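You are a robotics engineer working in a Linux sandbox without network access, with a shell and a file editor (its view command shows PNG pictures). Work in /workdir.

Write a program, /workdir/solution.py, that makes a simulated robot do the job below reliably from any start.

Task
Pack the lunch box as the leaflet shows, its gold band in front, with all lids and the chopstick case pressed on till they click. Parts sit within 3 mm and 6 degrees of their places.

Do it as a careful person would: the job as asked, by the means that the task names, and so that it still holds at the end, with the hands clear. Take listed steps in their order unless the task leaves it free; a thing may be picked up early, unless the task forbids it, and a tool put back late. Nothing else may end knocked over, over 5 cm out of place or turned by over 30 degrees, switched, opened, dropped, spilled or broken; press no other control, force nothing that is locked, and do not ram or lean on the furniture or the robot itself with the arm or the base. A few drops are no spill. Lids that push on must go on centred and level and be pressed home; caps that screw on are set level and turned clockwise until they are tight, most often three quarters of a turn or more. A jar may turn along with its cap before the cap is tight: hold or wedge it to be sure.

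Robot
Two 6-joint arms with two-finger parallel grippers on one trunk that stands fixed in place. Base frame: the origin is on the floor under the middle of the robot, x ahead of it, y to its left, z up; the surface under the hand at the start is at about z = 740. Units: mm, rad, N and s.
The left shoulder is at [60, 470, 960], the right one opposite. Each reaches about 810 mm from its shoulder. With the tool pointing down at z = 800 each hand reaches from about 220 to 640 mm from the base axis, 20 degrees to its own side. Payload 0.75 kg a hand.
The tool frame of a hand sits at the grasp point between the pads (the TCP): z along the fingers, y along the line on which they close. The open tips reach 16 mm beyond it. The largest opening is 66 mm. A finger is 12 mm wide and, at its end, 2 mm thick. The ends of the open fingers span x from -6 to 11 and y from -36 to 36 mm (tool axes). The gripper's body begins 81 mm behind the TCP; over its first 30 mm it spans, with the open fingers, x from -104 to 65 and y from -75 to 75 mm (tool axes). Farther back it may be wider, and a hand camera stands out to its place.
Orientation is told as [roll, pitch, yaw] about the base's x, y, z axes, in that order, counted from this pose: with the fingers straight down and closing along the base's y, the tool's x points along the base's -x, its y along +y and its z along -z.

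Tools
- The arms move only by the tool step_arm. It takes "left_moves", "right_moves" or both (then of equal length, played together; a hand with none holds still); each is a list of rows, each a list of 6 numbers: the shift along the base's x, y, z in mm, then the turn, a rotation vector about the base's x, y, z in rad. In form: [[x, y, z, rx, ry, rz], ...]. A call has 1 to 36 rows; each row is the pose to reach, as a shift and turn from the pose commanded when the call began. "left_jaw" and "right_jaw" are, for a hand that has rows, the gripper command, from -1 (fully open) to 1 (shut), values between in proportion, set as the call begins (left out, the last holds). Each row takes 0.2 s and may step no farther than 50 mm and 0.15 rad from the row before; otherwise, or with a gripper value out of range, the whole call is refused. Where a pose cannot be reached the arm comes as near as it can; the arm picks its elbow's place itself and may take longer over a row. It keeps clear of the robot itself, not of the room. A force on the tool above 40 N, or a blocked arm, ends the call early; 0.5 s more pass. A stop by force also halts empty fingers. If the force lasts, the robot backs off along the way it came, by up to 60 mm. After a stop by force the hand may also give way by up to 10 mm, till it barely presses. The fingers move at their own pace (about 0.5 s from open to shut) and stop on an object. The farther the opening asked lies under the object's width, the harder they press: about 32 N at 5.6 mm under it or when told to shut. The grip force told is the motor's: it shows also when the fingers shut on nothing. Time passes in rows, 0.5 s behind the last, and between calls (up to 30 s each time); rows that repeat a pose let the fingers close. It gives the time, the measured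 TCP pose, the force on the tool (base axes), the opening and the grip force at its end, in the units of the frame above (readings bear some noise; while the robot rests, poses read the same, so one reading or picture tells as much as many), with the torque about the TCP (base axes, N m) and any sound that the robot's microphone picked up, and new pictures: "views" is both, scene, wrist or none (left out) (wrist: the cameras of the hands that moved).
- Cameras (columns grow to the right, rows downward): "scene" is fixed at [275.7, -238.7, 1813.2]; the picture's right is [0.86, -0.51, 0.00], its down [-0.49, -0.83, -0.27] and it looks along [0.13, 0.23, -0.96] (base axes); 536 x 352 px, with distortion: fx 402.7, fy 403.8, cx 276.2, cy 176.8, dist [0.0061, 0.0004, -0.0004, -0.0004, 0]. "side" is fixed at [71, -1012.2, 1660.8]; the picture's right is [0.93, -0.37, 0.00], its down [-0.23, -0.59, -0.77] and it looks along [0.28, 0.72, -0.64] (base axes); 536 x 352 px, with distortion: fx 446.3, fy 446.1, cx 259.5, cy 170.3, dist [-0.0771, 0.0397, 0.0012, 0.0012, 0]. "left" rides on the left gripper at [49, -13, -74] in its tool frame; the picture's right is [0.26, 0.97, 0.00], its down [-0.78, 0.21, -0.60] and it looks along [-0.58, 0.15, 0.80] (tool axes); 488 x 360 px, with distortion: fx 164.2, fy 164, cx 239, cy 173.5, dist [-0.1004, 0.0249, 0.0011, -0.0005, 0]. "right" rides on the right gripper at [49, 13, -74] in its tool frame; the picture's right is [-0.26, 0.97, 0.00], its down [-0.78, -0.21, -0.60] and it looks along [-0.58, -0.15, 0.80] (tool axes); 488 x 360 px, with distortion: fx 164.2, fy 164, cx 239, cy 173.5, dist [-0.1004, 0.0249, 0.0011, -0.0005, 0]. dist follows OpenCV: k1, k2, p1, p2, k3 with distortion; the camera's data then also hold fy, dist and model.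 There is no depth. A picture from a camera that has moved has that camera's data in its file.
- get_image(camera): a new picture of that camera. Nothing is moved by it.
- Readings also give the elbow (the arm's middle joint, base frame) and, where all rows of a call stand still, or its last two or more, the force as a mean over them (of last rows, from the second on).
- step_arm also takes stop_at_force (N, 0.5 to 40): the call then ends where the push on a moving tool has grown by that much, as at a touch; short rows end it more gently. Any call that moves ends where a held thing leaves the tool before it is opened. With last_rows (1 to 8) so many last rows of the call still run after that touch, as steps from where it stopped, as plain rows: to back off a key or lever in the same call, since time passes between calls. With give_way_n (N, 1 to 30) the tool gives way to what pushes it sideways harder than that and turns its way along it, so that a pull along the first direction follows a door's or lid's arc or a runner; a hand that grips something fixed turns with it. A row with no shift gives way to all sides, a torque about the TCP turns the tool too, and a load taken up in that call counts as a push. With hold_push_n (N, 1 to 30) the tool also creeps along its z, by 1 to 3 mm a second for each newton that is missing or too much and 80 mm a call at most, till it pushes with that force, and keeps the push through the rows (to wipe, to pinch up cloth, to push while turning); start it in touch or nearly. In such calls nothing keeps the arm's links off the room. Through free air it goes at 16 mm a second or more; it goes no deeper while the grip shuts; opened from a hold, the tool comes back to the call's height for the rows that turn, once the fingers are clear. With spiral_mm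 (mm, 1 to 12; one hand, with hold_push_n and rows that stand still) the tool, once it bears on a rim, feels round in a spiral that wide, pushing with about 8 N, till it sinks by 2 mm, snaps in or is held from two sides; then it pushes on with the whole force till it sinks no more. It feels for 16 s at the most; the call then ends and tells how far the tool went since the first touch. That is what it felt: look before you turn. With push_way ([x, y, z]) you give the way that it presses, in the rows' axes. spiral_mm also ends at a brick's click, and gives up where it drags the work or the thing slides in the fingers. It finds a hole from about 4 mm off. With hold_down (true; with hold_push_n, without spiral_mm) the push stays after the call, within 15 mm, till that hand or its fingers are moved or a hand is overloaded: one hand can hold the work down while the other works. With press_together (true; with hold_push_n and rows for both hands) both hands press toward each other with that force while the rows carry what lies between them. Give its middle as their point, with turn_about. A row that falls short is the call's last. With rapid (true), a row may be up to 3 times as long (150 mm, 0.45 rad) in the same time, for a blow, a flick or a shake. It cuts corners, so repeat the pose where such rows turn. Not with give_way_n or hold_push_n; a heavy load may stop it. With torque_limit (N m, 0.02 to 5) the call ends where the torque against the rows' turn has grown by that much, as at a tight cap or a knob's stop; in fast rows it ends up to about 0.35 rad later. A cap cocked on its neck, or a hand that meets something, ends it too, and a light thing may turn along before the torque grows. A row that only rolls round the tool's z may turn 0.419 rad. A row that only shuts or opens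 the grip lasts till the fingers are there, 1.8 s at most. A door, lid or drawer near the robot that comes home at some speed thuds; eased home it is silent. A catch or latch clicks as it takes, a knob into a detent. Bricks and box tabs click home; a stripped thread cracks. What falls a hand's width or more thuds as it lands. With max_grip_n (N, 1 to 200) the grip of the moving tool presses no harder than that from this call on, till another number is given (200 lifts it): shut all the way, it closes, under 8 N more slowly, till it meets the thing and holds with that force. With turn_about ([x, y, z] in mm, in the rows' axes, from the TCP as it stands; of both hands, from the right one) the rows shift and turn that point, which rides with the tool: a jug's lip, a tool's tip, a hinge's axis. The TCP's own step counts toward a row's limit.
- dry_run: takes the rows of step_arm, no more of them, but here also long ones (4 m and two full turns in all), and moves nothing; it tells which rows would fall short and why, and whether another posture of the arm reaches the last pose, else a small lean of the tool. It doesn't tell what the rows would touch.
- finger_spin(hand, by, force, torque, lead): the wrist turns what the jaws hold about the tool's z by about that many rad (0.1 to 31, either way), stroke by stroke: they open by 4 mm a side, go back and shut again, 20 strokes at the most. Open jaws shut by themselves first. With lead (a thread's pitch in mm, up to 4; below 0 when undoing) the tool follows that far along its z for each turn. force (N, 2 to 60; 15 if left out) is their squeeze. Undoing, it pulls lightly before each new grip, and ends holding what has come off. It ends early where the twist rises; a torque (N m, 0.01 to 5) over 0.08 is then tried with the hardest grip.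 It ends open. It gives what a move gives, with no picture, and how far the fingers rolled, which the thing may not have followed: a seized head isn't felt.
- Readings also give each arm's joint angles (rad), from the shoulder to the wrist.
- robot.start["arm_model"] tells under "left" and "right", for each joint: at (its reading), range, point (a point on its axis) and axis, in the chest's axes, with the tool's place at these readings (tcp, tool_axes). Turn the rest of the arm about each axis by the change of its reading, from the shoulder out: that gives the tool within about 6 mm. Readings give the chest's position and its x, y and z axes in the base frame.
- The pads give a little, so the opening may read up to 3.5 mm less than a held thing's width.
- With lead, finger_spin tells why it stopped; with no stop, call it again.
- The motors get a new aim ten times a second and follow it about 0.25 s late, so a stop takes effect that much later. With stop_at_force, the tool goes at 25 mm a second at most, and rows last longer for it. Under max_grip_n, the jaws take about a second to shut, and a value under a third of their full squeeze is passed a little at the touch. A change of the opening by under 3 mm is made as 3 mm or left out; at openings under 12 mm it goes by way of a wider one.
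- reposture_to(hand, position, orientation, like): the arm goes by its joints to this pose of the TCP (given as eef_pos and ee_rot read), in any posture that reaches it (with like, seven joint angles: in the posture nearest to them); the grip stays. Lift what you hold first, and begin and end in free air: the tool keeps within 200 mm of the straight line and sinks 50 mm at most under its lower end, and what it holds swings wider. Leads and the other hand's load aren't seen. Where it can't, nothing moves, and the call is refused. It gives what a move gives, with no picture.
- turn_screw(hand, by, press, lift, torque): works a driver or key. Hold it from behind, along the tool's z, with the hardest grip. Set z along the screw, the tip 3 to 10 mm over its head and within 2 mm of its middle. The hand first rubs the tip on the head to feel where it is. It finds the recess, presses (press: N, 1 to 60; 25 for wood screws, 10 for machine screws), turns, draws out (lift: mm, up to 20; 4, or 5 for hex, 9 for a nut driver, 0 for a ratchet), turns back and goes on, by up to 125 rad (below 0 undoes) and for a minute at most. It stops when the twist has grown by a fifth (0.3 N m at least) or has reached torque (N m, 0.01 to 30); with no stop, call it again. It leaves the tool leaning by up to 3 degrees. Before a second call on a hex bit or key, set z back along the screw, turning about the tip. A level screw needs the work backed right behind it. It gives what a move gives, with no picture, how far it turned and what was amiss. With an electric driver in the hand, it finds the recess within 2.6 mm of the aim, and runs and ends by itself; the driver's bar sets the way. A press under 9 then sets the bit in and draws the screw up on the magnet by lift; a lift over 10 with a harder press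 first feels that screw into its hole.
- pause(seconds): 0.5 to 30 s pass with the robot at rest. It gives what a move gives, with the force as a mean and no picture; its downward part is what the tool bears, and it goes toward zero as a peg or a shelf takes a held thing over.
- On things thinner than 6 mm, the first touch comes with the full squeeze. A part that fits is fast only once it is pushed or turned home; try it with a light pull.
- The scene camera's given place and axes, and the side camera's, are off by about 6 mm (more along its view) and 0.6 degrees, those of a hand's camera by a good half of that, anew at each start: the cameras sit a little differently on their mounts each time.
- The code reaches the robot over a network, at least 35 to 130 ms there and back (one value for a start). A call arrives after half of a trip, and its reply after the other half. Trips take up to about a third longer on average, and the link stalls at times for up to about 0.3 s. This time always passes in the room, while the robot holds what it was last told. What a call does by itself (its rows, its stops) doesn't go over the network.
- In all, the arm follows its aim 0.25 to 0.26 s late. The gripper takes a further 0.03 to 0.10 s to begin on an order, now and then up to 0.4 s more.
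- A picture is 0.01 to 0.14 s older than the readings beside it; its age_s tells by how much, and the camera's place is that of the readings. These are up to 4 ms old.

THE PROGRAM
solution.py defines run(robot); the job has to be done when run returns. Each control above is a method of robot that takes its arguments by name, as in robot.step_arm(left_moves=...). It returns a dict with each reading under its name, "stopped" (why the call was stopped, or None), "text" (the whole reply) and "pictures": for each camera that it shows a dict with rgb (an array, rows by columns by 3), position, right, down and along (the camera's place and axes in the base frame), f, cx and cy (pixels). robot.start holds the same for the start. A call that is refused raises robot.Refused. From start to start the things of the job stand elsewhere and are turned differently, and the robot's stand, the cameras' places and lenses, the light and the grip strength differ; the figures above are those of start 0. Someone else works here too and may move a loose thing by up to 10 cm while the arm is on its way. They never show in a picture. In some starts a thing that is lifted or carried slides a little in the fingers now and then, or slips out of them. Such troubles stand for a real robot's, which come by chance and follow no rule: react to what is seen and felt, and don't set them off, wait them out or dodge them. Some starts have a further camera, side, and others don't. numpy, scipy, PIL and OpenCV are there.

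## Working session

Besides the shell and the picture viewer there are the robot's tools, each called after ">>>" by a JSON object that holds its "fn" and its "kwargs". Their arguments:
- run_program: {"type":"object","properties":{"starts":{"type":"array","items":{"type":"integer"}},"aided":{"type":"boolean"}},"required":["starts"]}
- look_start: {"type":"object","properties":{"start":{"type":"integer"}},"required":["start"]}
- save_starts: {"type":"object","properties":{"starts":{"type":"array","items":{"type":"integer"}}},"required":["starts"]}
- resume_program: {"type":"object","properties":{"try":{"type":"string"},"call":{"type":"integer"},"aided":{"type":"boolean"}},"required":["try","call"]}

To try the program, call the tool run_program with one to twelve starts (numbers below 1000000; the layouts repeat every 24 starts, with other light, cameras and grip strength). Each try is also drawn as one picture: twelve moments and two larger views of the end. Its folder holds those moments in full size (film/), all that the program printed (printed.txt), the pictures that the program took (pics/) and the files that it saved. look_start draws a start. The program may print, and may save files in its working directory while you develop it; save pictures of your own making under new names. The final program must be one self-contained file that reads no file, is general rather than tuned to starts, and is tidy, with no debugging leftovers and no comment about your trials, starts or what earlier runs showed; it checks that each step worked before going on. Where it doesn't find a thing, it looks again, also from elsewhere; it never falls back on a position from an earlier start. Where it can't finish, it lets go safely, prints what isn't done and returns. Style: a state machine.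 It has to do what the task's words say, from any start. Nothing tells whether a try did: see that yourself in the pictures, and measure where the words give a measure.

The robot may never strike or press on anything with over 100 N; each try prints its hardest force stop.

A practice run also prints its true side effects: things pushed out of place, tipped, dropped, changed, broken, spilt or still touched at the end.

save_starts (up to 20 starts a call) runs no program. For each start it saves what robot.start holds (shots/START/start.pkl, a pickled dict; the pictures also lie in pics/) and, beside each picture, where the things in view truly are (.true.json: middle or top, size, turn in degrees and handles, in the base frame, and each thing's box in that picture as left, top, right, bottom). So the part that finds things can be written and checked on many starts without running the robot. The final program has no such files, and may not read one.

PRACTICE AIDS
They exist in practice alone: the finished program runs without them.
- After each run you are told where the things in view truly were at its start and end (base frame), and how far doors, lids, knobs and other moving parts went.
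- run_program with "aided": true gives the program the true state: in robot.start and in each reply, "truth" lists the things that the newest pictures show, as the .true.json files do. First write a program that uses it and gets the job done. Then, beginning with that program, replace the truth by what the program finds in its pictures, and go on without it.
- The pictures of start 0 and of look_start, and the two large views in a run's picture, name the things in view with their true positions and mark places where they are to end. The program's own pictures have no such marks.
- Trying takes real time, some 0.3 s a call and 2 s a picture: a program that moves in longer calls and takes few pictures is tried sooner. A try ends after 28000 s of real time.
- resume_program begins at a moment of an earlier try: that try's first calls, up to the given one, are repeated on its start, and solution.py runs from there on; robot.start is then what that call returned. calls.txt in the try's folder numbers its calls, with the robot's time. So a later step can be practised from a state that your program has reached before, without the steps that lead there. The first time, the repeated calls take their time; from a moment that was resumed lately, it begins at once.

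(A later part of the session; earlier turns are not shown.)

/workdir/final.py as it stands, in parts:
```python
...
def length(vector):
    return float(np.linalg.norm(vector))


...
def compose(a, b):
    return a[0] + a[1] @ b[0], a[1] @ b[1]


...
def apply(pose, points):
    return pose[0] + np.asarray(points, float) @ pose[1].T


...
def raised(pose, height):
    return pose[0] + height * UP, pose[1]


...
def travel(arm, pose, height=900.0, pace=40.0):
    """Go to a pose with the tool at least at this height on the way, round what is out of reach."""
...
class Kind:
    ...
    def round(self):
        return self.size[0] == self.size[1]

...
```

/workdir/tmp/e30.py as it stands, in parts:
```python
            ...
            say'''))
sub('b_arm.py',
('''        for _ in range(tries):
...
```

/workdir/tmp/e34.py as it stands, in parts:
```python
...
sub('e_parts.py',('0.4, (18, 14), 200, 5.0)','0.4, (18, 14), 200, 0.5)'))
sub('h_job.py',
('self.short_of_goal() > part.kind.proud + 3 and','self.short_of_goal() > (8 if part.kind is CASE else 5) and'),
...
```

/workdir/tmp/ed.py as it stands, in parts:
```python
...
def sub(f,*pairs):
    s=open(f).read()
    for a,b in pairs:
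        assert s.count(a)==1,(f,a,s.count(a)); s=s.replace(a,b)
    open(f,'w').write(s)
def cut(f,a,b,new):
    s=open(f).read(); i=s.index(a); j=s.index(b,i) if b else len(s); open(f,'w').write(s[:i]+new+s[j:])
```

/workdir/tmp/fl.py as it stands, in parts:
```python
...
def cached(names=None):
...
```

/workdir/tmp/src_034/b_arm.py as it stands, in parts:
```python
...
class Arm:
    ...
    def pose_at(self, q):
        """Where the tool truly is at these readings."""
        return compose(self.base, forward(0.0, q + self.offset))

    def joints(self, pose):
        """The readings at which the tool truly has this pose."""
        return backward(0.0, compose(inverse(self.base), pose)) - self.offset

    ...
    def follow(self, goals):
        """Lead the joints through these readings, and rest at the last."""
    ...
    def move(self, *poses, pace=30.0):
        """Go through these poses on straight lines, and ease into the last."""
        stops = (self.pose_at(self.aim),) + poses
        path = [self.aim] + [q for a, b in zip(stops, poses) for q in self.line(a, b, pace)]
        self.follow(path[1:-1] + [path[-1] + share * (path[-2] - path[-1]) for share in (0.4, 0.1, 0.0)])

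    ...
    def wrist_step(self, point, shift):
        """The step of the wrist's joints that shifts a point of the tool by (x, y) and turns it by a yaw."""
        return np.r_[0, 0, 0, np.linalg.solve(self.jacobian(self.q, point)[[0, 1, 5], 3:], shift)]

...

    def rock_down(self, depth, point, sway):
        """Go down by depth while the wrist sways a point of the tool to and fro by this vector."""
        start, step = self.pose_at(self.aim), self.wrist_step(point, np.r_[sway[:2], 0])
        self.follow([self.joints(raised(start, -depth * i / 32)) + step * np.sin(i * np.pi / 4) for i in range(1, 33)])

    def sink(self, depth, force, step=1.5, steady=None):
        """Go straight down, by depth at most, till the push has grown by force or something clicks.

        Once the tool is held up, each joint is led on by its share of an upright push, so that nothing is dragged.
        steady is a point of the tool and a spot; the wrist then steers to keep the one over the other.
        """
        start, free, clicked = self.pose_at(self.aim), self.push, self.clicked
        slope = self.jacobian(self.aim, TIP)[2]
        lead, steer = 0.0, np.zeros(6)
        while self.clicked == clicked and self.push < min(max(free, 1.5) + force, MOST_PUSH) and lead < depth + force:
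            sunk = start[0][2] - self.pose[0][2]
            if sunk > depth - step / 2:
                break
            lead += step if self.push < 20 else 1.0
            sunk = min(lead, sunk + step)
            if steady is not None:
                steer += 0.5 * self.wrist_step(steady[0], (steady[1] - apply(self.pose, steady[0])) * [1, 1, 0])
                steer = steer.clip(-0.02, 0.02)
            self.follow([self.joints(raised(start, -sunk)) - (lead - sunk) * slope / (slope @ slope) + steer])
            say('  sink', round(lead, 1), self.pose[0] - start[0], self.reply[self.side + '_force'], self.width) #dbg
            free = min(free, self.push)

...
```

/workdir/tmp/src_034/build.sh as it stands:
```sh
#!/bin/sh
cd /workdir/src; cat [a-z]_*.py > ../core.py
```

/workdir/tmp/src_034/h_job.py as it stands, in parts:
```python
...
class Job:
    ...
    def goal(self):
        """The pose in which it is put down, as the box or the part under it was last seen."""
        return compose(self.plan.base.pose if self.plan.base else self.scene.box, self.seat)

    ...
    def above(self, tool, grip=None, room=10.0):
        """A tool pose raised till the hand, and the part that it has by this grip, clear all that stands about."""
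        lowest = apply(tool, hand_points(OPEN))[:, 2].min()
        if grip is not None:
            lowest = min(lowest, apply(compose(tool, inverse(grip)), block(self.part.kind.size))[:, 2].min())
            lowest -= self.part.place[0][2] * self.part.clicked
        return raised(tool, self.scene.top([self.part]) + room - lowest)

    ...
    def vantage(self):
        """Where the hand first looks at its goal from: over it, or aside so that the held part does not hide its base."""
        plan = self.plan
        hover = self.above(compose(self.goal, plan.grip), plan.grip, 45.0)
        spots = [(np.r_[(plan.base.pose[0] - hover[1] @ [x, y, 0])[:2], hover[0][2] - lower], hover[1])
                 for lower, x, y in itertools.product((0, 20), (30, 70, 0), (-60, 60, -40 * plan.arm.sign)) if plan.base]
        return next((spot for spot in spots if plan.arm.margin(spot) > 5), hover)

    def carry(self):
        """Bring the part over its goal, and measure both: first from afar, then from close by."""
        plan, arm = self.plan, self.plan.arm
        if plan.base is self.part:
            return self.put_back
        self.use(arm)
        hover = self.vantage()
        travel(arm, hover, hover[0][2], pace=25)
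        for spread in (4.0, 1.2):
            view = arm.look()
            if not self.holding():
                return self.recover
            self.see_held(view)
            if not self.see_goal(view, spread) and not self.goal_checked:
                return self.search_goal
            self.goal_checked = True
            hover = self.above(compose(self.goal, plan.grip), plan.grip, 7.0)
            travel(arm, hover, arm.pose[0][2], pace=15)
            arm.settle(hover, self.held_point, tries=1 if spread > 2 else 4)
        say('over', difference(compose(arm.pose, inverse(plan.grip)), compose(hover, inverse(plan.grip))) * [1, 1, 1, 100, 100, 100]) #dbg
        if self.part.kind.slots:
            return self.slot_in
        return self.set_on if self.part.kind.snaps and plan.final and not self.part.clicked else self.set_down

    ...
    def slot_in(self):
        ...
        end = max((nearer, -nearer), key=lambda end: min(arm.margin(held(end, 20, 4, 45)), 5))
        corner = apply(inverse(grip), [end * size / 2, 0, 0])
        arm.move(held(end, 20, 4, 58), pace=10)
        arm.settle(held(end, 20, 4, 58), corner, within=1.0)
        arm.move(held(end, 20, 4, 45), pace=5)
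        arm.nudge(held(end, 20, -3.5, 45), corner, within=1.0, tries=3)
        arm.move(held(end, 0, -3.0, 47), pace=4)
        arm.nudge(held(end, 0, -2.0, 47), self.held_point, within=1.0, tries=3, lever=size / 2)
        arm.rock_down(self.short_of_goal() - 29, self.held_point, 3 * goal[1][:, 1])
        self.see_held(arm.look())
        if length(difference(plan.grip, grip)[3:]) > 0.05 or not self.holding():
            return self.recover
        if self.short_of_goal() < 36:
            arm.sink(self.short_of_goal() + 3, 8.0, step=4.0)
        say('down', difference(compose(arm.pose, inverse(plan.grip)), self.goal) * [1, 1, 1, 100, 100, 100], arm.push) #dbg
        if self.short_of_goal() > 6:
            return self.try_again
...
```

```bash
cd /workdir/tmp; rm -rf src_040; cp -r ../src src_040; python - <<'P'
from ed import *
cut('b_arm.py','    def rock_down(','    def sink(','''    def rock_down(self, depth, point, spot, sway):
        """Go down by depth while the wrist sways a point of the tool to and fro over a spot, by this vector."""
        start, step, middle = self.pose_at(self.aim), self.wrist_step(point, np.r_[sway[:2], 0]), 0.0
        for cycle in range(4):
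            self.follow([self.joints(raised(start, -depth * (cycle + share) / 4)) + step * (middle + np.sin(2 * np.pi * share))
                         for share in np.arange(1, 9) / 8])
            say('  rock', round((spot - apply(self.pose, point)) @ sway / 3, 1), round(middle * 3, 1), self.push) #dbg
            middle += np.clip(0.7 * (spot - apply(self.pose, point)) @ sway / (sway @ sway), -0.7, 0.7)

''')
sub('h_job.py',("self.held_point, 3 * goal[1][:, 1])","self.held_point, goal[0], 3 * goal[1][:, 1])"),
('''        hover = self.vantage()
        travel(arm, hover, hover[0][2], pace=25)
''','''        low = self.above(compose(self.goal, plan.grip), plan.grip)
        travel(arm, low, low[0][2], pace=25)
        arm.move(self.vantage(), pace=20)
'''))
P
cd ..; sh src/build.sh; cp tmp/dev_solution.py solution.py; cat tmp/sm.py | head -40
```

```text
"summary of runs"
from rep import *
import re
P={'small croquette':[(-30.5,42.25),(-81.5,42.25)],'chicken bite':[(30.5,42.25),(81.5,42.25)],'rice roll slice':[(-30.5,-42.25),(-81.5,-42.25)],'kimchi cup':[(30.5,-42.25),(81.5,-42.25)],'cup lid':[(30.5,-42.25),(81.5,-42.25)]}
for run in sys.argv[1:]:
    print('==',run)
    for l in open(f'/workdir/runs/{run}/dbg.txt'):
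        if re.search(r'STATE (try_again|search|recover|put_back|shift)|STOP|KEY (?!heard snap|stops so far)|TEXT|FAILED|Traceback|not clear',l) or ('PLACED' in l and not l.rstrip().endswith('None')): print(l.rstrip()[:150])
    L,X=log_of(run); T={}
    r=L[-1][2]
    if 'truth' not in r: continue
    for e in L[-40:]:
        tt=e[2].get('truth',[])
        for n in {t['name'] for t in tt}:
            q=[t for t in tt if t['name']==n]
            if len(q)>=len(T.get(n,[])) or len(q)==2: T[n]=q
    b=T['lunch box'][0]; B=C.flat_pose(*b['centre'][:2],740,np.radians(b['yaw'])); o=[]
    for n,q in T.items():
        for t in q:
            if 'pizza' in n or 'tray' in n or n=='lunch box': continue
            p=C.apply(C.inverse(B),t['centre'])[:2]; d=min((p-g for g in np.array(P.get(n,[(0,0)]))),key=C.length)
            y=(t['yaw']-b['yaw']+45)%90-45
            o.append(f"{n.split()[-1 if 'small' in n else 0][:5]} {C.length(d):.1f}"+(f"/{y:.0f}" if 'cup' not in n else f"z{t['foot_top_z'][0]-740:.0f}")+(f" TILT{t['tilt']}" if t['tilt']>0 else ''))
    print(' | '.join(sorted(o)))
```

>>> {"fn": "run_program", "kwargs": {"starts": [200,201,202,203,204,205,206,207], "aided": true}}

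```text
start 200: the program ran to its end; ended at 1776 s after 1102 calls; force stops 0; side effects: none; picture: runs/041_start200/film.png
truly, at the start (base frame, mm): lunch box middle [548.0, -34.0, 767.0], turned -91.0 degrees; long divider middle [611.0, 241.0, 767.0], turned -100.0 degrees; short divider middle [563.0, 249.0, 767.0], turned -100.0 degrees; small croquette middle [309.0, 320.0, 757.0], turned -91.0 degrees; small croquette middle [389.0, 318.0, 757.0], turned -91.0 degrees; chicken bite middle [309.0, 250.0, 760.0], turned -91.0 degrees; chicken bite middle [389.0, 249.0, 760.0], turned -91.0 degrees; rice roll slice middle [308.0, 183.0, 755.0], turned -91.0 degrees; rice roll slice middle [388.0, 182.0, 755.0], turned -91.0 degrees; kimchi cup middle [382.0, -11.0, 754.0], turned -131.0 degrees; kimchi cup middle [382.0, 69.0, 754.0], turned 6.0 degrees; cup lid middle [299.0, -92.0, 745.0], turned -75.0 degrees; cup lid middle [374.0, -140.0, 745.0], turned -111.0 degrees; lunch box lid middle [538.0, -304.0, 757.0], turned -82.0 degrees; chopstick case middle [344.0, -352.0, 749.0], turned -115.0 degrees; steel food tray middle [349.0, 251.0, 745.0], turned -91.0 degrees
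truly, at the end (base frame, mm): lunch box middle [329.0, 15.0, 767.0], turned -92.0 degrees; long divider middle [330.0, 15.0, 767.0], turned -92.0 degrees; short divider middle [329.0, 15.0, 767.0], turned -2.0 degrees; small croquette middle [371.0, 43.0, 757.0], turned -92.0 degrees; small croquette middle [374.0, 96.0, 757.0], turned -92.0 degrees; chicken bite middle [371.0, -15.0, 760.0], turned -92.0 degrees; chicken bite middle [369.0, -67.0, 760.0], turned -92.0 degrees; rice roll slice middle [289.0, 99.0, 755.0], turned -92.0 degrees; rice roll slice middle [289.0, 47.0, 755.0], turned -93.0 degrees; kimchi cup middle [285.0, -13.0, 758.0], turned -102.0 degrees; kimchi cup middle [284.0, -64.0, 758.0], turned 37.0 degrees; cup lid middle [285.0, -13.0, 772.0], turned 14.0 degrees; cup lid middle [284.0, -64.0, 771.0], turned -22.0 degrees; lunch box lid middle [329.0, 15.0, 804.0], turned -92.0 degrees; chopstick case middle [329.0, 15.0, 824.0], turned -92.0 degrees; steel food tray middle [349.0, 251.0, 745.0], turned -91.0 degrees
truly, parts that move: pizza box left lid wing turns from 90 (shut) to 0 (open) degrees: 0 at the start, 0 to 0 on the way, 0 at the end; pizza box lid flap turns from 90 (shut) to 0 (open) degrees: 0 at the start, 0 to 0 on the way, 0 at the end

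start 201: the program ran to its end; ended at 1783 s after 1103 calls; force stops 0; side effects: none; picture: runs/041_start201/film.png
truly, at the start (base frame, mm): lunch box middle [448.0, 20.0, 767.0], turned -90.0 degrees; long divider middle [515.0, 283.0, 767.0], turned -82.0 degrees; short divider middle [468.0, 276.0, 767.0], turned -82.0 degrees; small croquette middle [269.0, 342.0, 757.0], turned -83.0 degrees; small croquette middle [349.0, 352.0, 757.0], turned -83.0 degrees; chicken bite middle [279.0, 274.0, 760.0], turned -83.0 degrees; chicken bite middle [358.0, 284.0, 760.0], turned -83.0 degrees; rice roll slice middle [287.0, 207.0, 755.0], turned -83.0 degrees; rice roll slice middle [367.0, 217.0, 755.0], turned -83.0 degrees; kimchi cup middle [592.0, 98.0, 754.0], turned 165.0 degrees; kimchi cup middle [233.0, -200.0, 754.0], turned 63.0 degrees; cup lid middle [282.0, -30.0, 745.0], turned 63.0 degrees; cup lid middle [298.0, -124.0, 745.0], turned 149.0 degrees; lunch box lid middle [487.0, -251.0, 757.0], turned -88.0 degrees; chopstick case middle [318.0, -275.0, 749.0], turned -77.0 degrees; steel food tray middle [318.0, 280.0, 745.0], turned -83.0 degrees
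truly, at the end (base frame, mm): lunch box middle [299.0, 31.0, 767.0], turned -91.0 degrees; long divider middle [299.0, 31.0, 767.0], turned -91.0 degrees; short divider middle [299.0, 31.0, 767.0], turned -1.0 degrees; small croquette middle [341.0, 111.0, 757.0], turned -92.0 degrees; small croquette middle [341.0, 60.0, 757.0], turned -91.0 degrees; chicken bite middle [340.0, -50.0, 760.0], turned -91.0 degrees; chicken bite middle [341.0, 0.0, 760.0], turned -90.0 degrees; rice roll slice middle [258.0, 115.0, 755.0], turned -91.0 degrees; rice roll slice middle [258.0, 61.0, 755.0], turned -91.0 degrees; kimchi cup middle [256.0, 2.0, 758.0], turned -60.0 degrees; kimchi cup middle [254.0, -49.0, 758.0], turned 153.0 degrees; cup lid middle [255.0, -49.0, 772.0], turned 63.0 degrees; cup lid middle [256.0, 2.0, 771.0], turned -137.0 degrees; lunch box lid middle [299.0, 31.0, 804.0], turned -91.0 degrees; chopstick case middle [299.0, 31.0, 824.0], turned -91.0 degrees; steel food tray middle [318.0, 280.0, 745.0], turned -83.0 degrees
truly, parts that move: pizza box left lid wing turns from 90 (shut) to 0 (open) degrees: 0 at the start, 0 to 0 on the way, 0 at the end; pizza box lid flap turns from 90 (shut) to 0 (open) degrees: 0 at the start, 0 to 0 on the way, 0 at the end

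start 202: the program ran to its end; ended at 1957 s after 1154 calls; force stops 0; side effects: none; picture: runs/041_start202/film.png
truly, at the start (base frame, mm): lunch box middle [423.0, -122.0, 767.0], turned -90.0 degrees; long divider middle [552.0, 129.0, 767.0], turned -102.0 degrees; short divider middle [505.0, 139.0, 767.0], turned -102.0 degrees; small croquette middle [309.0, 222.0, 757.0], turned -86.0 degrees; small croquette middle [389.0, 228.0, 757.0], turned -86.0 degrees; chicken bite middle [315.0, 153.0, 760.0], turned -86.0 degrees; chicken bite middle [395.0, 159.0, 760.0], turned -86.0 degrees; rice roll slice middle [320.0, 86.0, 755.0], turned -86.0 degrees; rice roll slice middle [400.0, 92.0, 755.0], turned -86.0 degrees; kimchi cup middle [267.0, -6.0, 754.0], turned -3.0 degrees; kimchi cup middle [249.0, -112.0, 754.0], turned -117.0 degrees; cup lid middle [255.0, -197.0, 745.0], turned -112.0 degrees; cup lid middle [279.0, -276.0, 745.0], turned -109.0 degrees; lunch box lid middle [481.0, -387.0, 757.0], turned -97.0 degrees; chopstick case middle [298.0, -422.0, 749.0], turned -58.0 degrees; steel food tray middle [355.0, 157.0, 745.0], turned -86.0 degrees
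truly, at the end (base frame, mm): lunch box middle [299.0, -84.0, 767.0], turned -91.0 degrees; long divider middle [300.0, -84.0, 767.0], turned -91.0 degrees; short divider middle [300.0, -85.0, 767.0], turned -2.0 degrees; small croquette middle [343.0, -3.0, 757.0], turned -91.0 degrees; small croquette middle [341.0, -54.0, 757.0], turned -91.0 degrees; chicken bite middle [340.0, -166.0, 760.0], turned -91.0 degrees; chicken bite middle [341.0, -116.0, 760.0], turned -91.0 degrees; rice roll slice middle [258.0, -53.0, 755.0], turned -92.0 degrees; rice roll slice middle [260.0, -2.0, 755.0], turned -92.0 degrees; kimchi cup middle [255.0, -165.0, 758.0], turned 88.0 degrees; kimchi cup middle [256.0, -114.0, 758.0], turned -12.0 degrees; cup lid middle [256.0, -114.0, 771.0], turned -9.0 degrees; cup lid middle [255.0, -165.0, 771.0], turned -14.0 degrees; lunch box lid middle [386.0, -242.0, 794.0], turned -96.0 degrees; chopstick case middle [298.0, -422.0, 749.0], turned -58.0 degrees; pizza box lid flap middle [408.0, -580.0, 741.0], turned to 0.0 degrees (shut 90.0, open 0.0)
truly, parts that move: pizza box lid flap turns from 90 (shut) to 0 (open) degrees: 0 at the start, 0 to 0 on the way, 0 at the end
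Giving up: the box lid is not found again.
Not done: the box lid is not packed.
Not done: the chopstick case is not packed.

start 203: the program ran to its end; ended at 2047 s after 1283 calls; force stops 1, the hardest at 40 N; side effects: none; picture: runs/041_start203/film.png
truly, at the start (base frame, mm): lunch box middle [548.0, -22.0, 767.0], turned -79.0 degrees; long divider middle [636.0, 250.0, 767.0], turned -83.0 degrees; short divider middle [589.0, 243.0, 767.0], turned -83.0 degrees; small croquette middle [397.0, 314.0, 757.0], turned -95.0 degrees; small croquette middle [477.0, 307.0, 757.0], turned -95.0 degrees; chicken bite middle [392.0, 246.0, 760.0], turned -95.0 degrees; chicken bite middle [471.0, 238.0, 760.0], turned -95.0 degrees; rice roll slice middle [385.0, 179.0, 755.0], turned -95.0 degrees; rice roll slice middle [465.0, 171.0, 755.0], turned -95.0 degrees; kimchi cup middle [357.0, -24.0, 754.0], turned 68.0 degrees; kimchi cup middle [362.0, 69.0, 754.0], turned 110.0 degrees; cup lid middle [343.0, -113.0, 745.0], turned -81.0 degrees; cup lid middle [357.0, -189.0, 745.0], turned -69.0 degrees; lunch box lid middle [581.0, -300.0, 757.0], turned -102.0 degrees; chopstick case middle [391.0, -340.0, 749.0], turned -111.0 degrees; steel food tray middle [431.0, 243.0, 745.0], turned -95.0 degrees
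truly, at the end (base frame, mm): lunch box middle [373.0, 9.0, 767.0], turned -91.0 degrees; long divider middle [373.0, 9.0, 767.0], turned -91.0 degrees; short divider middle [373.0, 9.0, 767.0], turned -1.0 degrees; small croquette middle [416.0, 39.0, 757.0], turned -92.0 degrees; small croquette middle [417.0, 90.0, 757.0], turned -91.0 degrees; chicken bite middle [415.0, -22.0, 760.0], turned -93.0 degrees; chicken bite middle [414.0, -75.0, 760.0], turned -91.0 degrees; rice roll slice middle [333.0, 91.0, 755.0], turned -92.0 degrees; rice roll slice middle [333.0, 40.0, 755.0], turned -92.0 degrees; kimchi cup middle [331.0, -20.0, 758.0], turned 100.0 degrees; kimchi cup middle [330.0, -74.0, 758.0], turned 138.0 degrees; cup lid middle [331.0, -20.0, 771.0], turned -11.0 degrees; cup lid middle [330.0, -74.0, 771.0], turned -9.0 degrees; lunch box lid middle [373.0, 9.0, 804.0], turned -91.0 degrees; chopstick case middle [373.0, 9.0, 824.0], turned -91.0 degrees; steel food tray middle [431.0, 243.0, 745.0], turned -95.0 degrees
truly, parts that move: pizza box left lid wing turns from 90 (shut) to 0 (open) degrees: 0 at the start, 0 to 0 on the way, 0 at the end; pizza box lid flap turns from 90 (shut) to 0 (open) degrees: 0 at the start, 0 to 0 on the way, 0 at the end

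start 204: the program ran to its end; ended at 2272 s after 1389 calls; force stops 0; side effects: none; picture: runs/041_start204/film.png
truly, at the start (base frame, mm): lunch box middle [514.0, -86.0, 767.0], turned -90.0 degrees; long divider middle [669.0, 179.0, 767.0], turned -90.0 degrees; short divider middle [621.0, 180.0, 767.0], turned -90.0 degrees; small croquette middle [379.0, 234.0, 757.0], turned -83.0 degrees; small croquette middle [458.0, 243.0, 757.0], turned -83.0 degrees; chicken bite middle [388.0, 165.0, 760.0], turned -83.0 degrees; chicken bite middle [467.0, 175.0, 760.0], turned -83.0 degrees; rice roll slice middle [396.0, 99.0, 755.0], turned -83.0 degrees; rice roll slice middle [476.0, 108.0, 755.0], turned -83.0 degrees; kimchi cup middle [375.0, -31.0, 754.0], turned 129.0 degrees; kimchi cup middle [344.0, -315.0, 754.0], turned -126.0 degrees; cup lid middle [373.0, -124.0, 745.0], turned -89.0 degrees; cup lid middle [347.0, -215.0, 745.0], turned -73.0 degrees; lunch box lid middle [564.0, -347.0, 757.0], turned -94.0 degrees; chopstick case middle [431.0, -370.0, 749.0], turned -93.0 degrees; steel food tray middle [428.0, 171.0, 745.0], turned -83.0 degrees
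truly, at the end (base frame, mm): lunch box middle [374.0, -82.0, 767.0], turned -91.0 degrees; long divider middle [373.0, -82.0, 767.0], turned -91.0 degrees; short divider middle [374.0, -82.0, 767.0], turned -1.0 degrees; small croquette middle [417.0, -1.0, 757.0], turned -90.0 degrees; small croquette middle [415.0, -52.0, 757.0], turned -90.0 degrees; chicken bite middle [416.0, -112.0, 760.0], turned -94.0 degrees; chicken bite middle [416.0, -165.0, 760.0], turned -91.0 degrees; rice roll slice middle [333.0, -51.0, 755.0], turned -90.0 degrees; rice roll slice middle [333.0, 0.0, 755.0], turned -88.0 degrees; kimchi cup middle [332.0, -112.0, 758.0], turned 156.0 degrees; kimchi cup middle [330.0, -163.0, 758.0], turned -108.0 degrees; cup lid middle [332.0, -112.0, 771.0], turned -46.0 degrees; cup lid middle [330.0, -163.0, 771.0], turned 17.0 degrees; lunch box lid middle [374.0, -82.0, 804.0], turned -91.0 degrees; chopstick case middle [374.0, -82.0, 824.0], turned -91.0 degrees; pizza box left lid wing middle [412.0, -627.0, 741.0], turned to 0.0 degrees (shut 90.0, open 0.0)
truly, parts that move: pizza box left lid wing turns from 90 (shut) to 0 (open) degrees: 0 at the start, 0 to 0 on the way, 0 at the end; pizza box lid flap turns from 90 (shut) to 0 (open) degrees: 0 at the start, 0 to 0 on the way, 0 at the end

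start 205: the program ran to its end; ended at 1711 s after 1079 calls; force stops 0; side effects: none; picture: runs/041_start205/film.png
truly, at the start (base frame, mm): lunch box middle [470.0, 73.0, 767.0], turned -83.0 degrees; long divider middle [564.0, 338.0, 767.0], turned -87.0 degrees; short divider middle [516.0, 336.0, 767.0], turned -87.0 degrees; small croquette middle [308.0, 409.0, 757.0], turned -101.0 degrees; small croquette middle [387.0, 393.0, 757.0], turned -101.0 degrees; chicken bite middle [295.0, 341.0, 760.0], turned -101.0 degrees; chicken bite middle [373.0, 325.0, 760.0], turned -101.0 degrees; rice roll slice middle [282.0, 275.0, 755.0], turned -101.0 degrees; rice roll slice middle [360.0, 260.0, 755.0], turned -101.0 degrees; kimchi cup middle [313.0, 103.0, 754.0], turned 123.0 degrees; kimchi cup middle [226.0, 52.0, 754.0], turned 98.0 degrees; cup lid middle [315.0, 21.0, 745.0], turned -104.0 degrees; cup lid middle [254.0, -90.0, 745.0], turned -86.0 degrees; lunch box lid middle [485.0, -224.0, 757.0], turned 83.0 degrees; chopstick case middle [283.0, -248.0, 749.0], turned -124.0 degrees; steel food tray middle [334.0, 334.0, 745.0], turned -101.0 degrees
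truly, at the end (base frame, mm): lunch box middle [296.0, 28.0, 767.0], turned -89.0 degrees; long divider middle [297.0, 28.0, 767.0], turned -89.0 degrees; short divider middle [297.0, 28.0, 767.0], turned 0.0 degrees; small croquette middle [337.0, 109.0, 757.0], turned -89.0 degrees; small croquette middle [339.0, 58.0, 757.0], turned -90.0 degrees; chicken bite middle [339.0, -2.0, 760.0], turned -89.0 degrees; chicken bite middle [339.0, -54.0, 760.0], turned -92.0 degrees; rice roll slice middle [254.0, 108.0, 755.0], turned -90.0 degrees; rice roll slice middle [255.0, 58.0, 755.0], turned -90.0 degrees; kimchi cup middle [254.0, -3.0, 758.0], turned 153.0 degrees; kimchi cup middle [255.0, -53.0, 758.0], turned -155.0 degrees; cup lid middle [254.0, -3.0, 771.0], turned -60.0 degrees; cup lid middle [255.0, -53.0, 771.0], turned 5.0 degrees; lunch box lid middle [296.0, 28.0, 804.0], turned 91.0 degrees; chopstick case middle [296.0, 28.0, 824.0], turned -90.0 degrees; steel food tray middle [334.0, 334.0, 745.0], turned -101.0 degrees
truly, parts that move: pizza box left lid wing turns from 90 (shut) to 0 (open) degrees: 0 at the start, 0 to 0 on the way, 0 at the end; pizza box lid flap turns from 90 (shut) to 0 (open) degrees: 0 at the start, 0 to 0 on the way, 0 at the end

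start 206: the program ran to its end; ended at 1738 s after 1086 calls; force stops 0; side effects: none; picture: runs/041_start206/film.png
truly, at the start (base frame, mm): lunch box middle [436.0, 22.0, 767.0], turned -86.0 degrees; long divider middle [538.0, 286.0, 767.0], turned -86.0 degrees; short divider middle [490.0, 283.0, 767.0], turned -86.0 degrees; small croquette middle [316.0, 353.0, 757.0], turned -98.0 degrees; small croquette middle [395.0, 341.0, 757.0], turned -98.0 degrees; chicken bite middle [307.0, 284.0, 760.0], turned -98.0 degrees; chicken bite middle [386.0, 272.0, 760.0], turned -98.0 degrees; rice roll slice middle [297.0, 218.0, 755.0], turned -98.0 degrees; rice roll slice middle [376.0, 206.0, 755.0], turned -98.0 degrees; kimchi cup middle [288.0, 125.0, 754.0], turned 90.0 degrees; kimchi cup middle [224.0, 97.0, 754.0], turned -167.0 degrees; cup lid middle [274.0, 20.0, 745.0], turned -71.0 degrees; cup lid middle [287.0, -108.0, 745.0], turned 94.0 degrees; lunch box lid middle [545.0, -258.0, 757.0], turned -94.0 degrees; chopstick case middle [412.0, -278.0, 749.0], turned -94.0 degrees; steel food tray middle [346.0, 279.0, 745.0], turned -98.0 degrees
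truly, at the end (base frame, mm): lunch box middle [302.0, 27.0, 767.0], turned -90.0 degrees; long divider middle [303.0, 27.0, 767.0], turned -90.0 degrees; short divider middle [303.0, 27.0, 767.0], turned 0.0 degrees; small croquette middle [344.0, 108.0, 757.0], turned -90.0 degrees; small croquette middle [344.0, 56.0, 757.0], turned -89.0 degrees; chicken bite middle [345.0, -2.0, 760.0], turned -89.0 degrees; chicken bite middle [345.0, -56.0, 760.0], turned -90.0 degrees; rice roll slice middle [260.0, 109.0, 755.0], turned -90.0 degrees; rice roll slice middle [260.0, 58.0, 755.0], turned -91.0 degrees; kimchi cup middle [260.0, -2.0, 758.0], turned 103.0 degrees; kimchi cup middle [260.0, -54.0, 758.0], turned -30.0 degrees; cup lid middle [260.0, -2.0, 771.0], turned 18.0 degrees; cup lid middle [260.0, -54.0, 771.0], turned 170.0 degrees; lunch box lid middle [302.0, 27.0, 804.0], turned -90.0 degrees; chopstick case middle [302.0, 27.0, 824.0], turned -90.0 degrees; pizza box left lid wing middle [312.0, -527.0, 741.0], turned to 0.0 degrees (shut 90.0, open 0.0)
truly, parts that move: pizza box left lid wing turns from 90 (shut) to 0 (open) degrees: 0 at the start, 0 to 0 on the way, 0 at the end; pizza box lid flap turns from 90 (shut) to 0 (open) degrees: 0 at the start, 0 to 0 on the way, 0 at the end; pizza box right lid wing turns from 90 (shut) to 0 (open) degrees: 0 at the start, 0 to 0 on the way, 0 at the end

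start 207: the program ran to its end; ended at 1704 s after 1051 calls; force stops 0; side effects: none; picture: runs/041_start207/film.png
truly, at the start (base frame, mm): lunch box middle [448.0, -80.0, 767.0], turned -90.0 degrees; long divider middle [535.0, 184.0, 767.0], turned -87.0 degrees; short divider middle [487.0, 182.0, 767.0], turned -87.0 degrees; small croquette middle [300.0, 230.0, 757.0], turned -88.0 degrees; small croquette middle [380.0, 232.0, 757.0], turned -88.0 degrees; chicken bite middle [303.0, 161.0, 760.0], turned -88.0 degrees; chicken bite middle [383.0, 163.0, 760.0], turned -88.0 degrees; rice roll slice middle [306.0, 94.0, 755.0], turned -88.0 degrees; rice roll slice middle [386.0, 96.0, 755.0], turned -88.0 degrees; kimchi cup middle [247.0, -334.0, 754.0], turned 101.0 degrees; kimchi cup middle [278.0, -19.0, 754.0], turned 65.0 degrees; cup lid middle [251.0, -126.0, 745.0], turned -111.0 degrees; cup lid middle [252.0, -227.0, 745.0], turned -58.0 degrees; lunch box lid middle [475.0, -363.0, 757.0], turned -88.0 degrees; chopstick case middle [337.0, -357.0, 749.0], turned -90.0 degrees; steel food tray middle [343.0, 163.0, 745.0], turned -88.0 degrees
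truly, at the end (base frame, mm): lunch box middle [301.0, -75.0, 767.0], turned -90.0 degrees; long divider middle [301.0, -75.0, 767.0], turned -90.0 degrees; short divider middle [301.0, -75.0, 767.0], turned 0.0 degrees; small croquette middle [342.0, -45.0, 757.0], turned -91.0 degrees; small croquette middle [344.0, 6.0, 757.0], turned -90.0 degrees; chicken bite middle [343.0, -156.0, 760.0], turned -91.0 degrees; chicken bite middle [343.0, -105.0, 760.0], turned -90.0 degrees; rice roll slice middle [259.0, 7.0, 755.0], turned -90.0 degrees; rice roll slice middle [258.0, -44.0, 755.0], turned -91.0 degrees; kimchi cup middle [258.0, -154.0, 758.0], turned -169.0 degrees; kimchi cup middle [258.0, -104.0, 758.0], turned 155.0 degrees; cup lid middle [258.0, -154.0, 772.0], turned -37.0 degrees; cup lid middle [258.0, -104.0, 771.0], turned 30.0 degrees; lunch box lid middle [301.0, -75.0, 804.0], turned -90.0 degrees; chopstick case middle [301.0, -75.0, 824.0], turned -90.0 degrees; pizza box lid flap middle [408.0, -530.0, 741.0], turned to 0.0 degrees (shut 90.0, open 0.0)
truly, parts that move: pizza box lid flap turns from 90 (shut) to 0 (open) degrees: 0 at the start, 0 to 0 on the way, 0 at the end
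```

```bash
cd /workdir/tmp; python sm.py $(cd ../runs; ls -d 041_*) | grep -v "STATE shift"; grep -n "STATE approach box lid" -A40 ../runs/041_start202/dbg.txt | cut -c1-170 | head -60
```

```text
== 041_start200
[501 861s] PLACED croquette [ 1.4 -0.9  0. ] 0.2 False is 1.7 mm and 0 degrees off its place
[541 920s] STATE search_part chicken bite
[939 1534s] PLACED cup lid [-0.9  1.5  0. ] 0.0 True is 1.7 mm and 0 degrees off its place
chick 1.1/0 | chick 2.1/0 | chops 0.0/0 | croqu 1.0/0 | croqu 1.6/0 | cup 1.0z26 | cup 1.2z27 | kimch 1.0z4 | kimch 1.2z4 | long 1.0/0 | lunch 0.0/0 | rice 1.2/-1 | rice 1.2/0 | short 0.0/0
== 041_start201
[621 1035s] PLACED rice roll [1.2 1.2 0. ] 0.2 False is 1.7 mm and 0 degrees off its place
[848 1406s] STATE try_again cup lid
[849 1409s] STATE put_back cup lid
[947 1551s] PLACED cup lid [-1.4 -2.   0. ] 0.6 True is 2.5 mm and 0 degrees off its place
chick 0.4/1 | chick 1.2/0 | chops 0.0/0 | croqu 1.1/0 | croqu 1.8/-1 | cup 0.8z26 | cup 0.8z27 | kimch 0.8z4 | kimch 1.5z4 | long 0.0/0 | lunch 0.0/0 | rice 1.4/0 | rice 1.8/0 | short 0.0/0
== 041_start202
[384 689s] STATE recover short divider
[384 689s] STATE try_again short divider
[524 917s] PLACED croquette [ 1.3 -1.1  0. ] 0.0 False is 1.7 mm and 0 degrees off its place
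[644 1124s] STATE search_goal chicken bite
[677 1182s] PLACED chicken bite [1.5 0.4 0. ] 0.2 False is 1.6 mm and 0 degrees off its place
[939 1590s] PLACED cup lid [-2.4 -0.6  0. ] 0.1 True is 2.5 mm and 0 degrees off its place
[1063 1779s] STOPPED stopped in row 12 (right hand): the held thing left the tool; the commanded pose is now the measured one
[1063 1779s] STATE recover box lid
[1069 1786s] STATE search_part box lid
[1084 1810s] STATE search_part box lid
[1152 1952s] FAILED the box lid is not found again
beake 602.5/1 | chick 0.3/0 | chick 0.8/0 | chops 338.0/33 | croqu 0.4/0 | croqu 0.8/0 | cup 0.3z26 | cup 0.4z26 | divid 316.1/-11 | juice 693.9/1 | kimch 0.3z4 | kimch 0.4z4 | leafl 430.0/8 | long 1.0/0 | lunch 180.4/-5 TILT15 | rice 0.7/-1 | rice 1.8/-1 | short 1.4/-1
== 041_start203
[402 697s] STOPPED stopped in row 6 (left hand): the held thing left the tool; the commanded pose is now the measured one
[402 697s] STATE recover croquette
[408 706s] STATE search_part croquette
[505 861s] PLACED croquette [ 0.6 -1.7  0. ] 0.2 False is 1.8 mm and 0 degrees off its place
[554 936s] STOPPED stopped in row 6 (left hand): the held thing left the tool; the commanded pose is now the measured one
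[554 936s] STATE recover chicken bite
[560 945s] STATE search_part chicken bite
[603 1026s] STOPPED stopped in row 4 (left hand): the force on the tool passed its limit at 40 N (the readings are from after the stop); the commanded
[603 1026s] STATE recover chicken bite
[609 1037s] STATE search_part chicken bite
[647 1094s] PLACED chicken bite [-4.5  0.6  0. ] 2.6 False is 4.5 mm and 3 degrees off its place
[745 1250s] STOPPED stopped in row 5 (left hand): the held thing left the tool; the commanded pose is now the measured one
[745 1250s] STATE recover rice roll
[751 1258s] STATE search_part rice roll
[760 1270s] STATE search_part rice roll
[1008 1646s] PLACED cup lid [-0.7  1.7  0. ] 0.2 True is 1.9 mm and 0 degrees off its place
[1111 1798s] PLACED cup lid [1.9 0.8 0. ] 0.2 True is 2.1 mm and 0 degrees off its place
chick 0.4/-2 | chick 1.8/0 | chops 0.0/0 | croqu 0.3/-1 | croqu 0.4/0 | cup 1.1z26 | cup 2.3z26 | kimch 1.1z4 | kimch 2.3z4 | long 0.0/0 | lunch 0.0/0 | rice 0.9/-1 | rice 1.7/-1 | short 0.0/0
== 041_start204
[350 637s] STATE search_goal short divider
[354 648s] STATE put_back short divider
[393 720s] STATE search_goal short divider
[397 729s] STATE put_back short divider
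[418 771s] STATE search_part kimchi cup
[490 893s] STOPPED stopped in row 4 (left hand): the held thing left the tool; the commanded pose is now the measured one
[490 893s] STATE recover short divider
[497 907s] STATE search_part short divider
[667 1169s] PLACED croquette [ 1.4 -0.7  0. ] 0.3 False is 1.6 mm and 0 degrees off its place
[693 1208s] PLACED croquette [-1.7 -0.3  0. ] 0.6 False is 1.7 mm and 1 degrees off its place
[774 1340s] STOPPED stopped in row 6 (right hand): the held thing left the tool; the commanded pose is now the measured one
[774 1340s] STATE recover chicken bite
[780 1349s] STATE search_part chicken bite
[825 1425s] PLACED chicken bite [-2.6 -1.1  0. ] 0.7 False is 2.8 mm and 1 degrees off its place
[1072 1816s] STATE search_goal kimchi cup
[1239 2049s] PLACED cup lid [1.6 0.7 0. ] 0.6 True is 1.8 mm and 0 degrees off its place
chick 1.3/-3 | chick 1.4/0 | chops 0.0/0 | croqu 0.7/1 | croqu 1.8/1 | cup 0.4z26 | cup 0.8z26 | kimch 0.4z4 | kimch 0.8z4 | long 1.0/0 | lunch 0.0/0 | rice 0.3/3 | rice 0.7/1 | short 0.0/0
== 041_start205
[93 177s] not clear [340.1 366.2 744. ]
[543 916s] PLACED chicken bite [2.4 1.4 0. ] 0.4 False is 2.7 mm and 0 degrees off its place
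[927 1492s] PLACED cup lid [-3.1 -1.3  0. ] 0.0 True is 3.4 mm and 0 degrees off its place
chick 0.3/0 | chick 1.4/-3 | chops 0.0/-1 | croqu 1.2/0 | croqu 1.8/-1 | cup 0.4z26 | cup 1.2z26 | kimch 0.4z4 | kimch 1.2z4 | long 1.0/0 | lunch 0.0/0 | rice 1.8/-1 | rice 1.8/-1 | short 1.0/-1
== 041_start206
[539 916s] PLACED chicken bite [-1.5 -0.2  0. ] 1.9 False is 1.5 mm and 2 degrees off its place
chick 1.7/0 | chick 1.7/1 | chops 0.0/0 | croqu 0.6/0 | croqu 1.5/1 | cup 0.6z26 | cup 1.5z26 | kimch 0.6z4 | kimch 1.5z4 | long 1.0/0 | lunch 0.0/0 | rice 0.6/-1 | rice 0.6/0 | short 1.0/0
== 041_start207
[596 1018s] PLACED chicken bite [ 4.7 -1.4  0. ] 4.8 False is 4.9 mm and 5 degrees off its place
chick 0.6/-1 | chick 0.6/0 | chops 0.0/0 | croqu 0.9/0 | croqu 1.3/-1 | cup 1.7z26 | cup 2.6z27 | kimch 1.7z4 | kimch 2.6z4 | long 0.0/0 | lunch 0.0/0 | rice 0.6/0 | rice 0.9/-1 | short 0.0/0
868:[1044 1745s] STATE approach box lid
869-[1044 1745s]   short False 354.38839679733917 0.10462758618035473
870-[1044 1745s] plan right 0.9 [ 0.  0. 22.] 0.0 True
871-[1048 1753s] part box lid right [ 1.2  0.2 -0.4 -0.2] 1.0 63
872-[1051 1759s] part box lid right [-0.3  0.7 -0.4  0.2] 1.0 73
873-[1051 1759s] STATE take box lid
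874-[1054 1762s] part box lid right [ 0.2 -0.2 -0.5 -0. ] 0.99 71
875-[1057 1767s]   nudge [ 1.2 -0.9 -0.1] 1.0 3.2
876-[1058 1768s]   nudge [ 1.6 -1.  -0.1] -0.1 3.2
877-[1059 1769s]   nudge [-0.4 -0.5  0.4] -0.3 3.1
878-[1060 1772s] gripped 27.5 32.4 [ 0.3  0.2 -0.4 -0.5 -0.4 -0.4]
879-[1062 1775s] STATE carry box lid
880-[1063 1779s] STOPPED stopped in row 12 (right hand): the held thing left the tool; the commanded pose is now the measured one
881-[1063 1779s] STATE recover box lid
882-[1069 1786s] box right [ 1.8 -0.5 -0.3  0.1] 0.83 84 36.0
883-[1069 1786s] STATE search_part box lid
884-[1072 1789s] box right [-0.3 -0.1 -0.2  0.1] 0.91 90 35.8
885-[1075 1793s] cand box lid 0.94 [ 382.9 -235.7  740. ] [(0.51, 34)]
886-[1075 1793s] cand box lid 0.79 [247.9 -52.7 794. ] [(0.48, 34)]
887-[1075 1793s] cand box lid 0.65 [ 289.9 -166.7  794. ] [(0.56, 36)]
888-[1075 1793s] cand box lid 0.62 [ 349.9 -112.7  794. ] [(0.34, 19)]
889-[1075 1793s] cand box lid 0.62 [ 241.9 -133.7  794. ] [(0.23, 9)]
890-[1075 1793s] cand box lid 0.53 [304.9 -52.7 794. ] [(0.38, 23)]
891-[1078 1798s] cand box lid 0.93 [ 382.9 -235.7  740. ] [(0.57, 32), (0.51, 34)]
892-[1078 1798s] cand box lid 0.86 [364.9 -52.7 794. ] [(0.52, 36)]
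893-[1078 1798s] cand box lid 0.79 [244.9 -52.7 794. ] [(0.48, 34)]
894-[1078 1798s] cand box lid 0.6 [ 289.9 -166.7  794. ] [(0.56, 36), (0.65, 39)]
895-[1078 1798s] cand box lid 0.6 [ 349.9 -112.7  794. ] [(0.22, 17), (0.34, 19)]
896-[1078 1798s] cand box lid 0.53 [307.9 -52.7 794. ] [(0.43, 30), (0.38, 23)]
897-[1078 1798s] cand box lid 0.5 [ 241.9 -133.7  794. ] [(0.23, 9)]
898-[1078 1798s] cand box lid 0.41 [ 229.9 -193.7  794. ] [(0.01, 1)]
899-[1081 1805s] cand box lid 0.93 [ 382.9 -235.7  740. ] [(0.57, 32), (0.51, 34), (0.51, 34)]
900-[1081 1805s] cand box lid 0.86 [367.9 -52.7 794. ] [(0.64, 30), (0.49, 34)]
901-[1081 1805s] cand box lid 0.79 [244.9 -52.7 794. ] [(0.48, 34)]
902-[1081 1805s] cand box lid 0.62 [ 289.9 -166.7  794. ] [(0.8, 40), (0.56, 36), (0.65, 39)]
903-[1081 1805s] cand box lid 0.6 [ 349.9 -112.7  794. ] [(0.14, 8), (0.22, 17), (0.34, 19)]
904-[1081 1805s] cand box lid 0.53 [307.9 -52.7 794. ] [(0.43, 30), (0.38, 23)]
905-[1081 1805s] cand box lid 0.5 [ 241.9 -133.7  794. ] [(0.23, 9)]
906-[1081 1805s] cand box lid 0.42 [ 229.9 -196.7  740. ] [(0.1, 7)]
907-[1081 1805s] STATE next_step box lid
908:[1081 1805s] STATE approach box lid
909-[1081 1805s]   short False 81.04585290171028 0.0032334420847925927
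910-[1081 1805s] plan right 0.9 [ 0.  0. 22.] 0.0 True
911-[1084 1810s] part box lid right [ -1.8   2.   -0.  -11.8] 0.51 30
912-[1084 1810s] STATE search_part box lid
913-[1087 1814s] box right [ 0.1  0.1 -0.3 -0.3] 0.88 90 36.5
914-[1090 1817s] cand box lid 0.9 [ 377.8 -234.7  740. ] [(0.03, 2)]
915-[1090 1817s] cand box lid 0.87 [350.8 -51.7 794. ] [(0.49, 35)]
916-[1090 1817s] cand box lid 0.81 [230.8 -48.7 794. ] [(0.62, 35)]
917-[1090 1817s] cand box lid 0.65 [ 281.8 -162.7  794. ] [(0.48, 29)]
918-[1090 1817s] cand box lid 0.61 [ 338.8 -111.7  794. ] [(0.19, 14)]
919-[1093 1822s] cand box lid 0.9 [ 377.8 -234.7  740. ] [(0.03, 2)]
920-[1093 1822s] cand box lid 0.86 [353.8 -51.7 794. ] [(0.5, 36)]
921-[1093 1822s] cand box lid 0.78 [233.8 -48.7 794. ] [(0.62, 35), (0.48, 33)]
922-[1093 1822s] cand box lid 0.65 [ 281.8 -165.7  794. ] [(0.48, 29), (0.46, 33)]
923-[1093 1822s] cand box lid 0.57 [ 338.8 -111.7  794. ] [(0.19, 14), (0.16, 12)]
924-[1093 1822s] cand box lid 0.45 [ 230.8 -165.7  794. ] [(0.21, 12), (0.29, 18)]
925-[1093 1822s] cand box lid 0.42 [287.8 -18.7 794. ] [(0.41, 30)]
926-[1096 1830s] cand box lid 0.9 [ 377.8 -234.7  740. ] [(0.03, 2), (0.01, 1)]
927-[1096 1830s] cand box lid 0.82 [353.8 -51.7 794. ] [(0.5, 36), (0.49, 35)]
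```

```bash
cd /workdir/tmp; cat fl3.py; cat rep.py; python fl3.py 0 kimchi rice; python -c "
from fl import *
for F,job,part,V in cached(): t=F['truth']; print(F['id'],part.kind.name[:9],t['tilt'],[round(x) for x in t['centre']],round(C.length((F['at']-t['centre'])[:2])),end=' ; ')
"
```

```text
from fl import *
rows=[]
for F,job,part,V in cached(sys.argv[2:]):
    if F['truth']['tilt']<int(sys.argv[1]): continue
    big=max(part.kind.size)>100
    r=np.hstack([crop(v,F['truth']['centre'],*((120,1) if big else (40,2))) for v in (V[:5] if big else V)]); cv2.putText(r,f"{F['id']} t{F['truth']['tilt']}",(2,14),0,.5,(255,255,0)); rows.append(r)
save(np.vstack(rows[:9]),'a'); len(rows)>9 and save(np.vstack(rows[9:18]),'b')
"replay helpers: Views from logs"
import sys; sys.path.insert(0,'/workdir')
import pickle, numpy as np, cv2
import core as C
from geo import save, grid, load
np.set_printoptions(suppress=True,precision=2,linewidth=170)
class Fake:
    def __init__(s,start): s.start=start
def arms_of(start): return {h:C.Arm(Fake(start),h) for h in ('left','right')}
def views_of(run):
    L=pickle.load(open(f'/workdir/runs/{run}/log.pkl','rb')); A=arms_of(L[0][2]); V=[]
    try:
        X=pickle.load(open(f'/workdir/runs/{run}/extra.pkl','rb'))
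        for a,c in zip(A.values(),X['cal']):
            a.offset,a.mount=c[:2]
            if len(c)>2: a.base=c[2]
        A['left'].X=X
    except (FileNotFoundError,KeyError): pass
    for i,e in enumerate(L):
        r=e[2]
        if 'left_eef_pos' in r:
            for a in A.values(): a.read(r)
        for c,p in (r.get('pictures') or {}).items():
            if c in A: v=C.View(p,A[c]); v.i=i; V.append(v)
    for a in A.values():
        W=[v for v in V if v.arm is a]
        a.tint=C.tint_of(W[:12])
    return L,A,V
def draw(v,pts=(),k=1,mask=True,gamma=.8):
    im=255*(v.rgb/255)**gamma
    if mask: im[v.hidden>0]=im[v.hidden>0]*.8+[0,0,50]
    im=cv2.resize(im.clip(0,255).astype(np.uint8),None,fx=k,fy=k,interpolation=cv2.INTER_CUBIC)
    for X,c in pts:
        for u in v.project(np.array(X).reshape(-1,3)): cv2.circle(im,tuple(int(round((x+.5)*k-.5)) for x in u),1 if k>1 else 0,c,-1)
    return im
import harness, builtins
builtins.say=lambda *a: None
_L={}
def log_of(run):
    if run not in _L: _L.clear(); _L[run]=pickle.load(open(f'/workdir/runs/{run}/log.pkl','rb')),pickle.load(open(f'/workdir/runs/{run}/extra.pkl','rb'))
    return _L[run]
def view_at(run,call,job=None):
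    L,X=log_of(run); b=X.get('base',0); job=job or harness.job_at(run,call); (h,p),=L[call-b][2]['pictures'].items()
    a=job.arms[h=='right']; a.read(L[call-b-1][2]); return C.View(p,a)
def truth_at(run,call):
    L,X=log_of(run); return L[call-X.get('base',0)][2]['truth']
038/105.0 croquette 159 [341, 83, 756] 23 ; 038/105.1 croquette 160 [284, 346, 756] 117 ; 038/105.2 chicken b 0 [347, 136, 810] 65 ; 038/105.3 chicken b 160 [334, -27, 756] 27 ; 038/105.4 rice roll 6 [297, 115, 804] 73 ; 038/105.5 kimchi cu 0 [252, -25, 758] 22 ; 038/105.6 kimchi cu 0 [476, 89, 754] 52 ; 038/105.7 cup lid 20 [387, -252, 753] 74 ; 038/105.8 cup lid 121 [261, -54, 766] 15 ; 038/105.9 box lid 1 [457, -213, 760] 81 ; 038/105.10 chopstick 1 [407, -242, 763] 55 ; 039/112.0 rice roll 180 [308, 118, 755] 136 ; 039/112.1 cup lid 180 [306, -262, 745] 84 ; 039/112.2 croquette 0 [326, -7, 757] 41 ; 039/112.3 kimchi cu 0 [248, -254, 754] 95 ; 039/112.4 cup lid 0 [401, -389, 756] 76 ; 039/112.5 kimchi cu 180 [335, -120, 758] 87 ; 039/112.6 chicken b 78 [352, 126, 763] 89 ; 039/112.7 rice roll 180 [260, 97, 755] 96 ; 039/112.8 box lid 3 [303, -106, 811] 35 ; 039/112.9 chopstick 84 [308, -300, 781] 77 ; 039/113.0 chicken b 0 [358, 82, 760] 64 ; 039/113.2 cup lid 180 [273, -79, 749] 32 ; 039/113.3 chicken b 7 [402, 137, 766] 72 ; 039/113.4 kimchi cu 0 [424, -222, 754] 75 ; 039/113.5 cup lid 0 [303, -170, 745] 67 ; 039/113.6 croquette 0 [345, 221, 757] 72 ; 039/113.7 kimchi cu 84 [408, -305, 759] 132 ; 039/113.8 rice roll 74 [349, 96, 791] 70 ; 039/113.9 box lid 3 [351, -43, 810] 52 ; 039/113.10 chopstick 90 [364, -277, 749] 96 ; 039/114.0 croquette 17 [386, 85, 762] 67 ; 039/114.1 kimchi cu 180 [334, -170, 758] 36 ; 039/114.2 rice roll 180 [403, 54, 755] 100 ; 039/114.3 chicken b 160 [457, 122, 756]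 106 ; 039/114.4 kimchi cu 84 [368, -392, 759] 68 ; 039/114.5 croquette 159 [362, -50, 756] 26 ; 039/114.6 rice roll 84 [405, 9, 771] 57 ; 039/114.7 cup lid 0 [343, -276, 745] 46 ; 039/114.8 cup lid 123 [351, -130, 766] 13 ; 039/114.9 box lid 12 [510, -319, 787] 74 ; 039/115.0 rice roll 93 [352, 54, 765] 50 ; 039/115.1 chicken b 0 [451, 74, 810] 58 ; 039/115.2 kimchi cu 180 [350, -81, 758] 29 ; 039/115.3 croquette 0 [416, 131, 757] 75 ; 039/115.4 kimchi cu 84 [446, -343, 759] 72 ; 039/115.5 chicken b 16 [381, 130, 764] 65 ; 039/115.6 cup lid 0 [375, -168, 745] 75 ; 039/115.7 cup lid 0 [427, -187, 745] 69 ; 039/115.8 box lid 19 [439, -167, 798] 91 ; 039/115.9 chopstick 0 [504, -303, 749] 150 ; 040/116.0 long divi 5 [401, 64, 772] 61 ; 040/116.1 short div 74 [431, 170, 749] 53 ; 040/117.0 long divi 91 [381, 71, 787] 95 ; 040/117.1 short div 42 [427, 84, 758] 63 ; 040/118.0 long divi 90 [619, 124, 756] 86 ; 040/118.1 short div 93 [398, -114, 774] 84 ; 040/119.0 long divi 70 [513, 93, 749] 68 ; 040/119.1 short div 102 [566, 165, 751] 84 ; 
```

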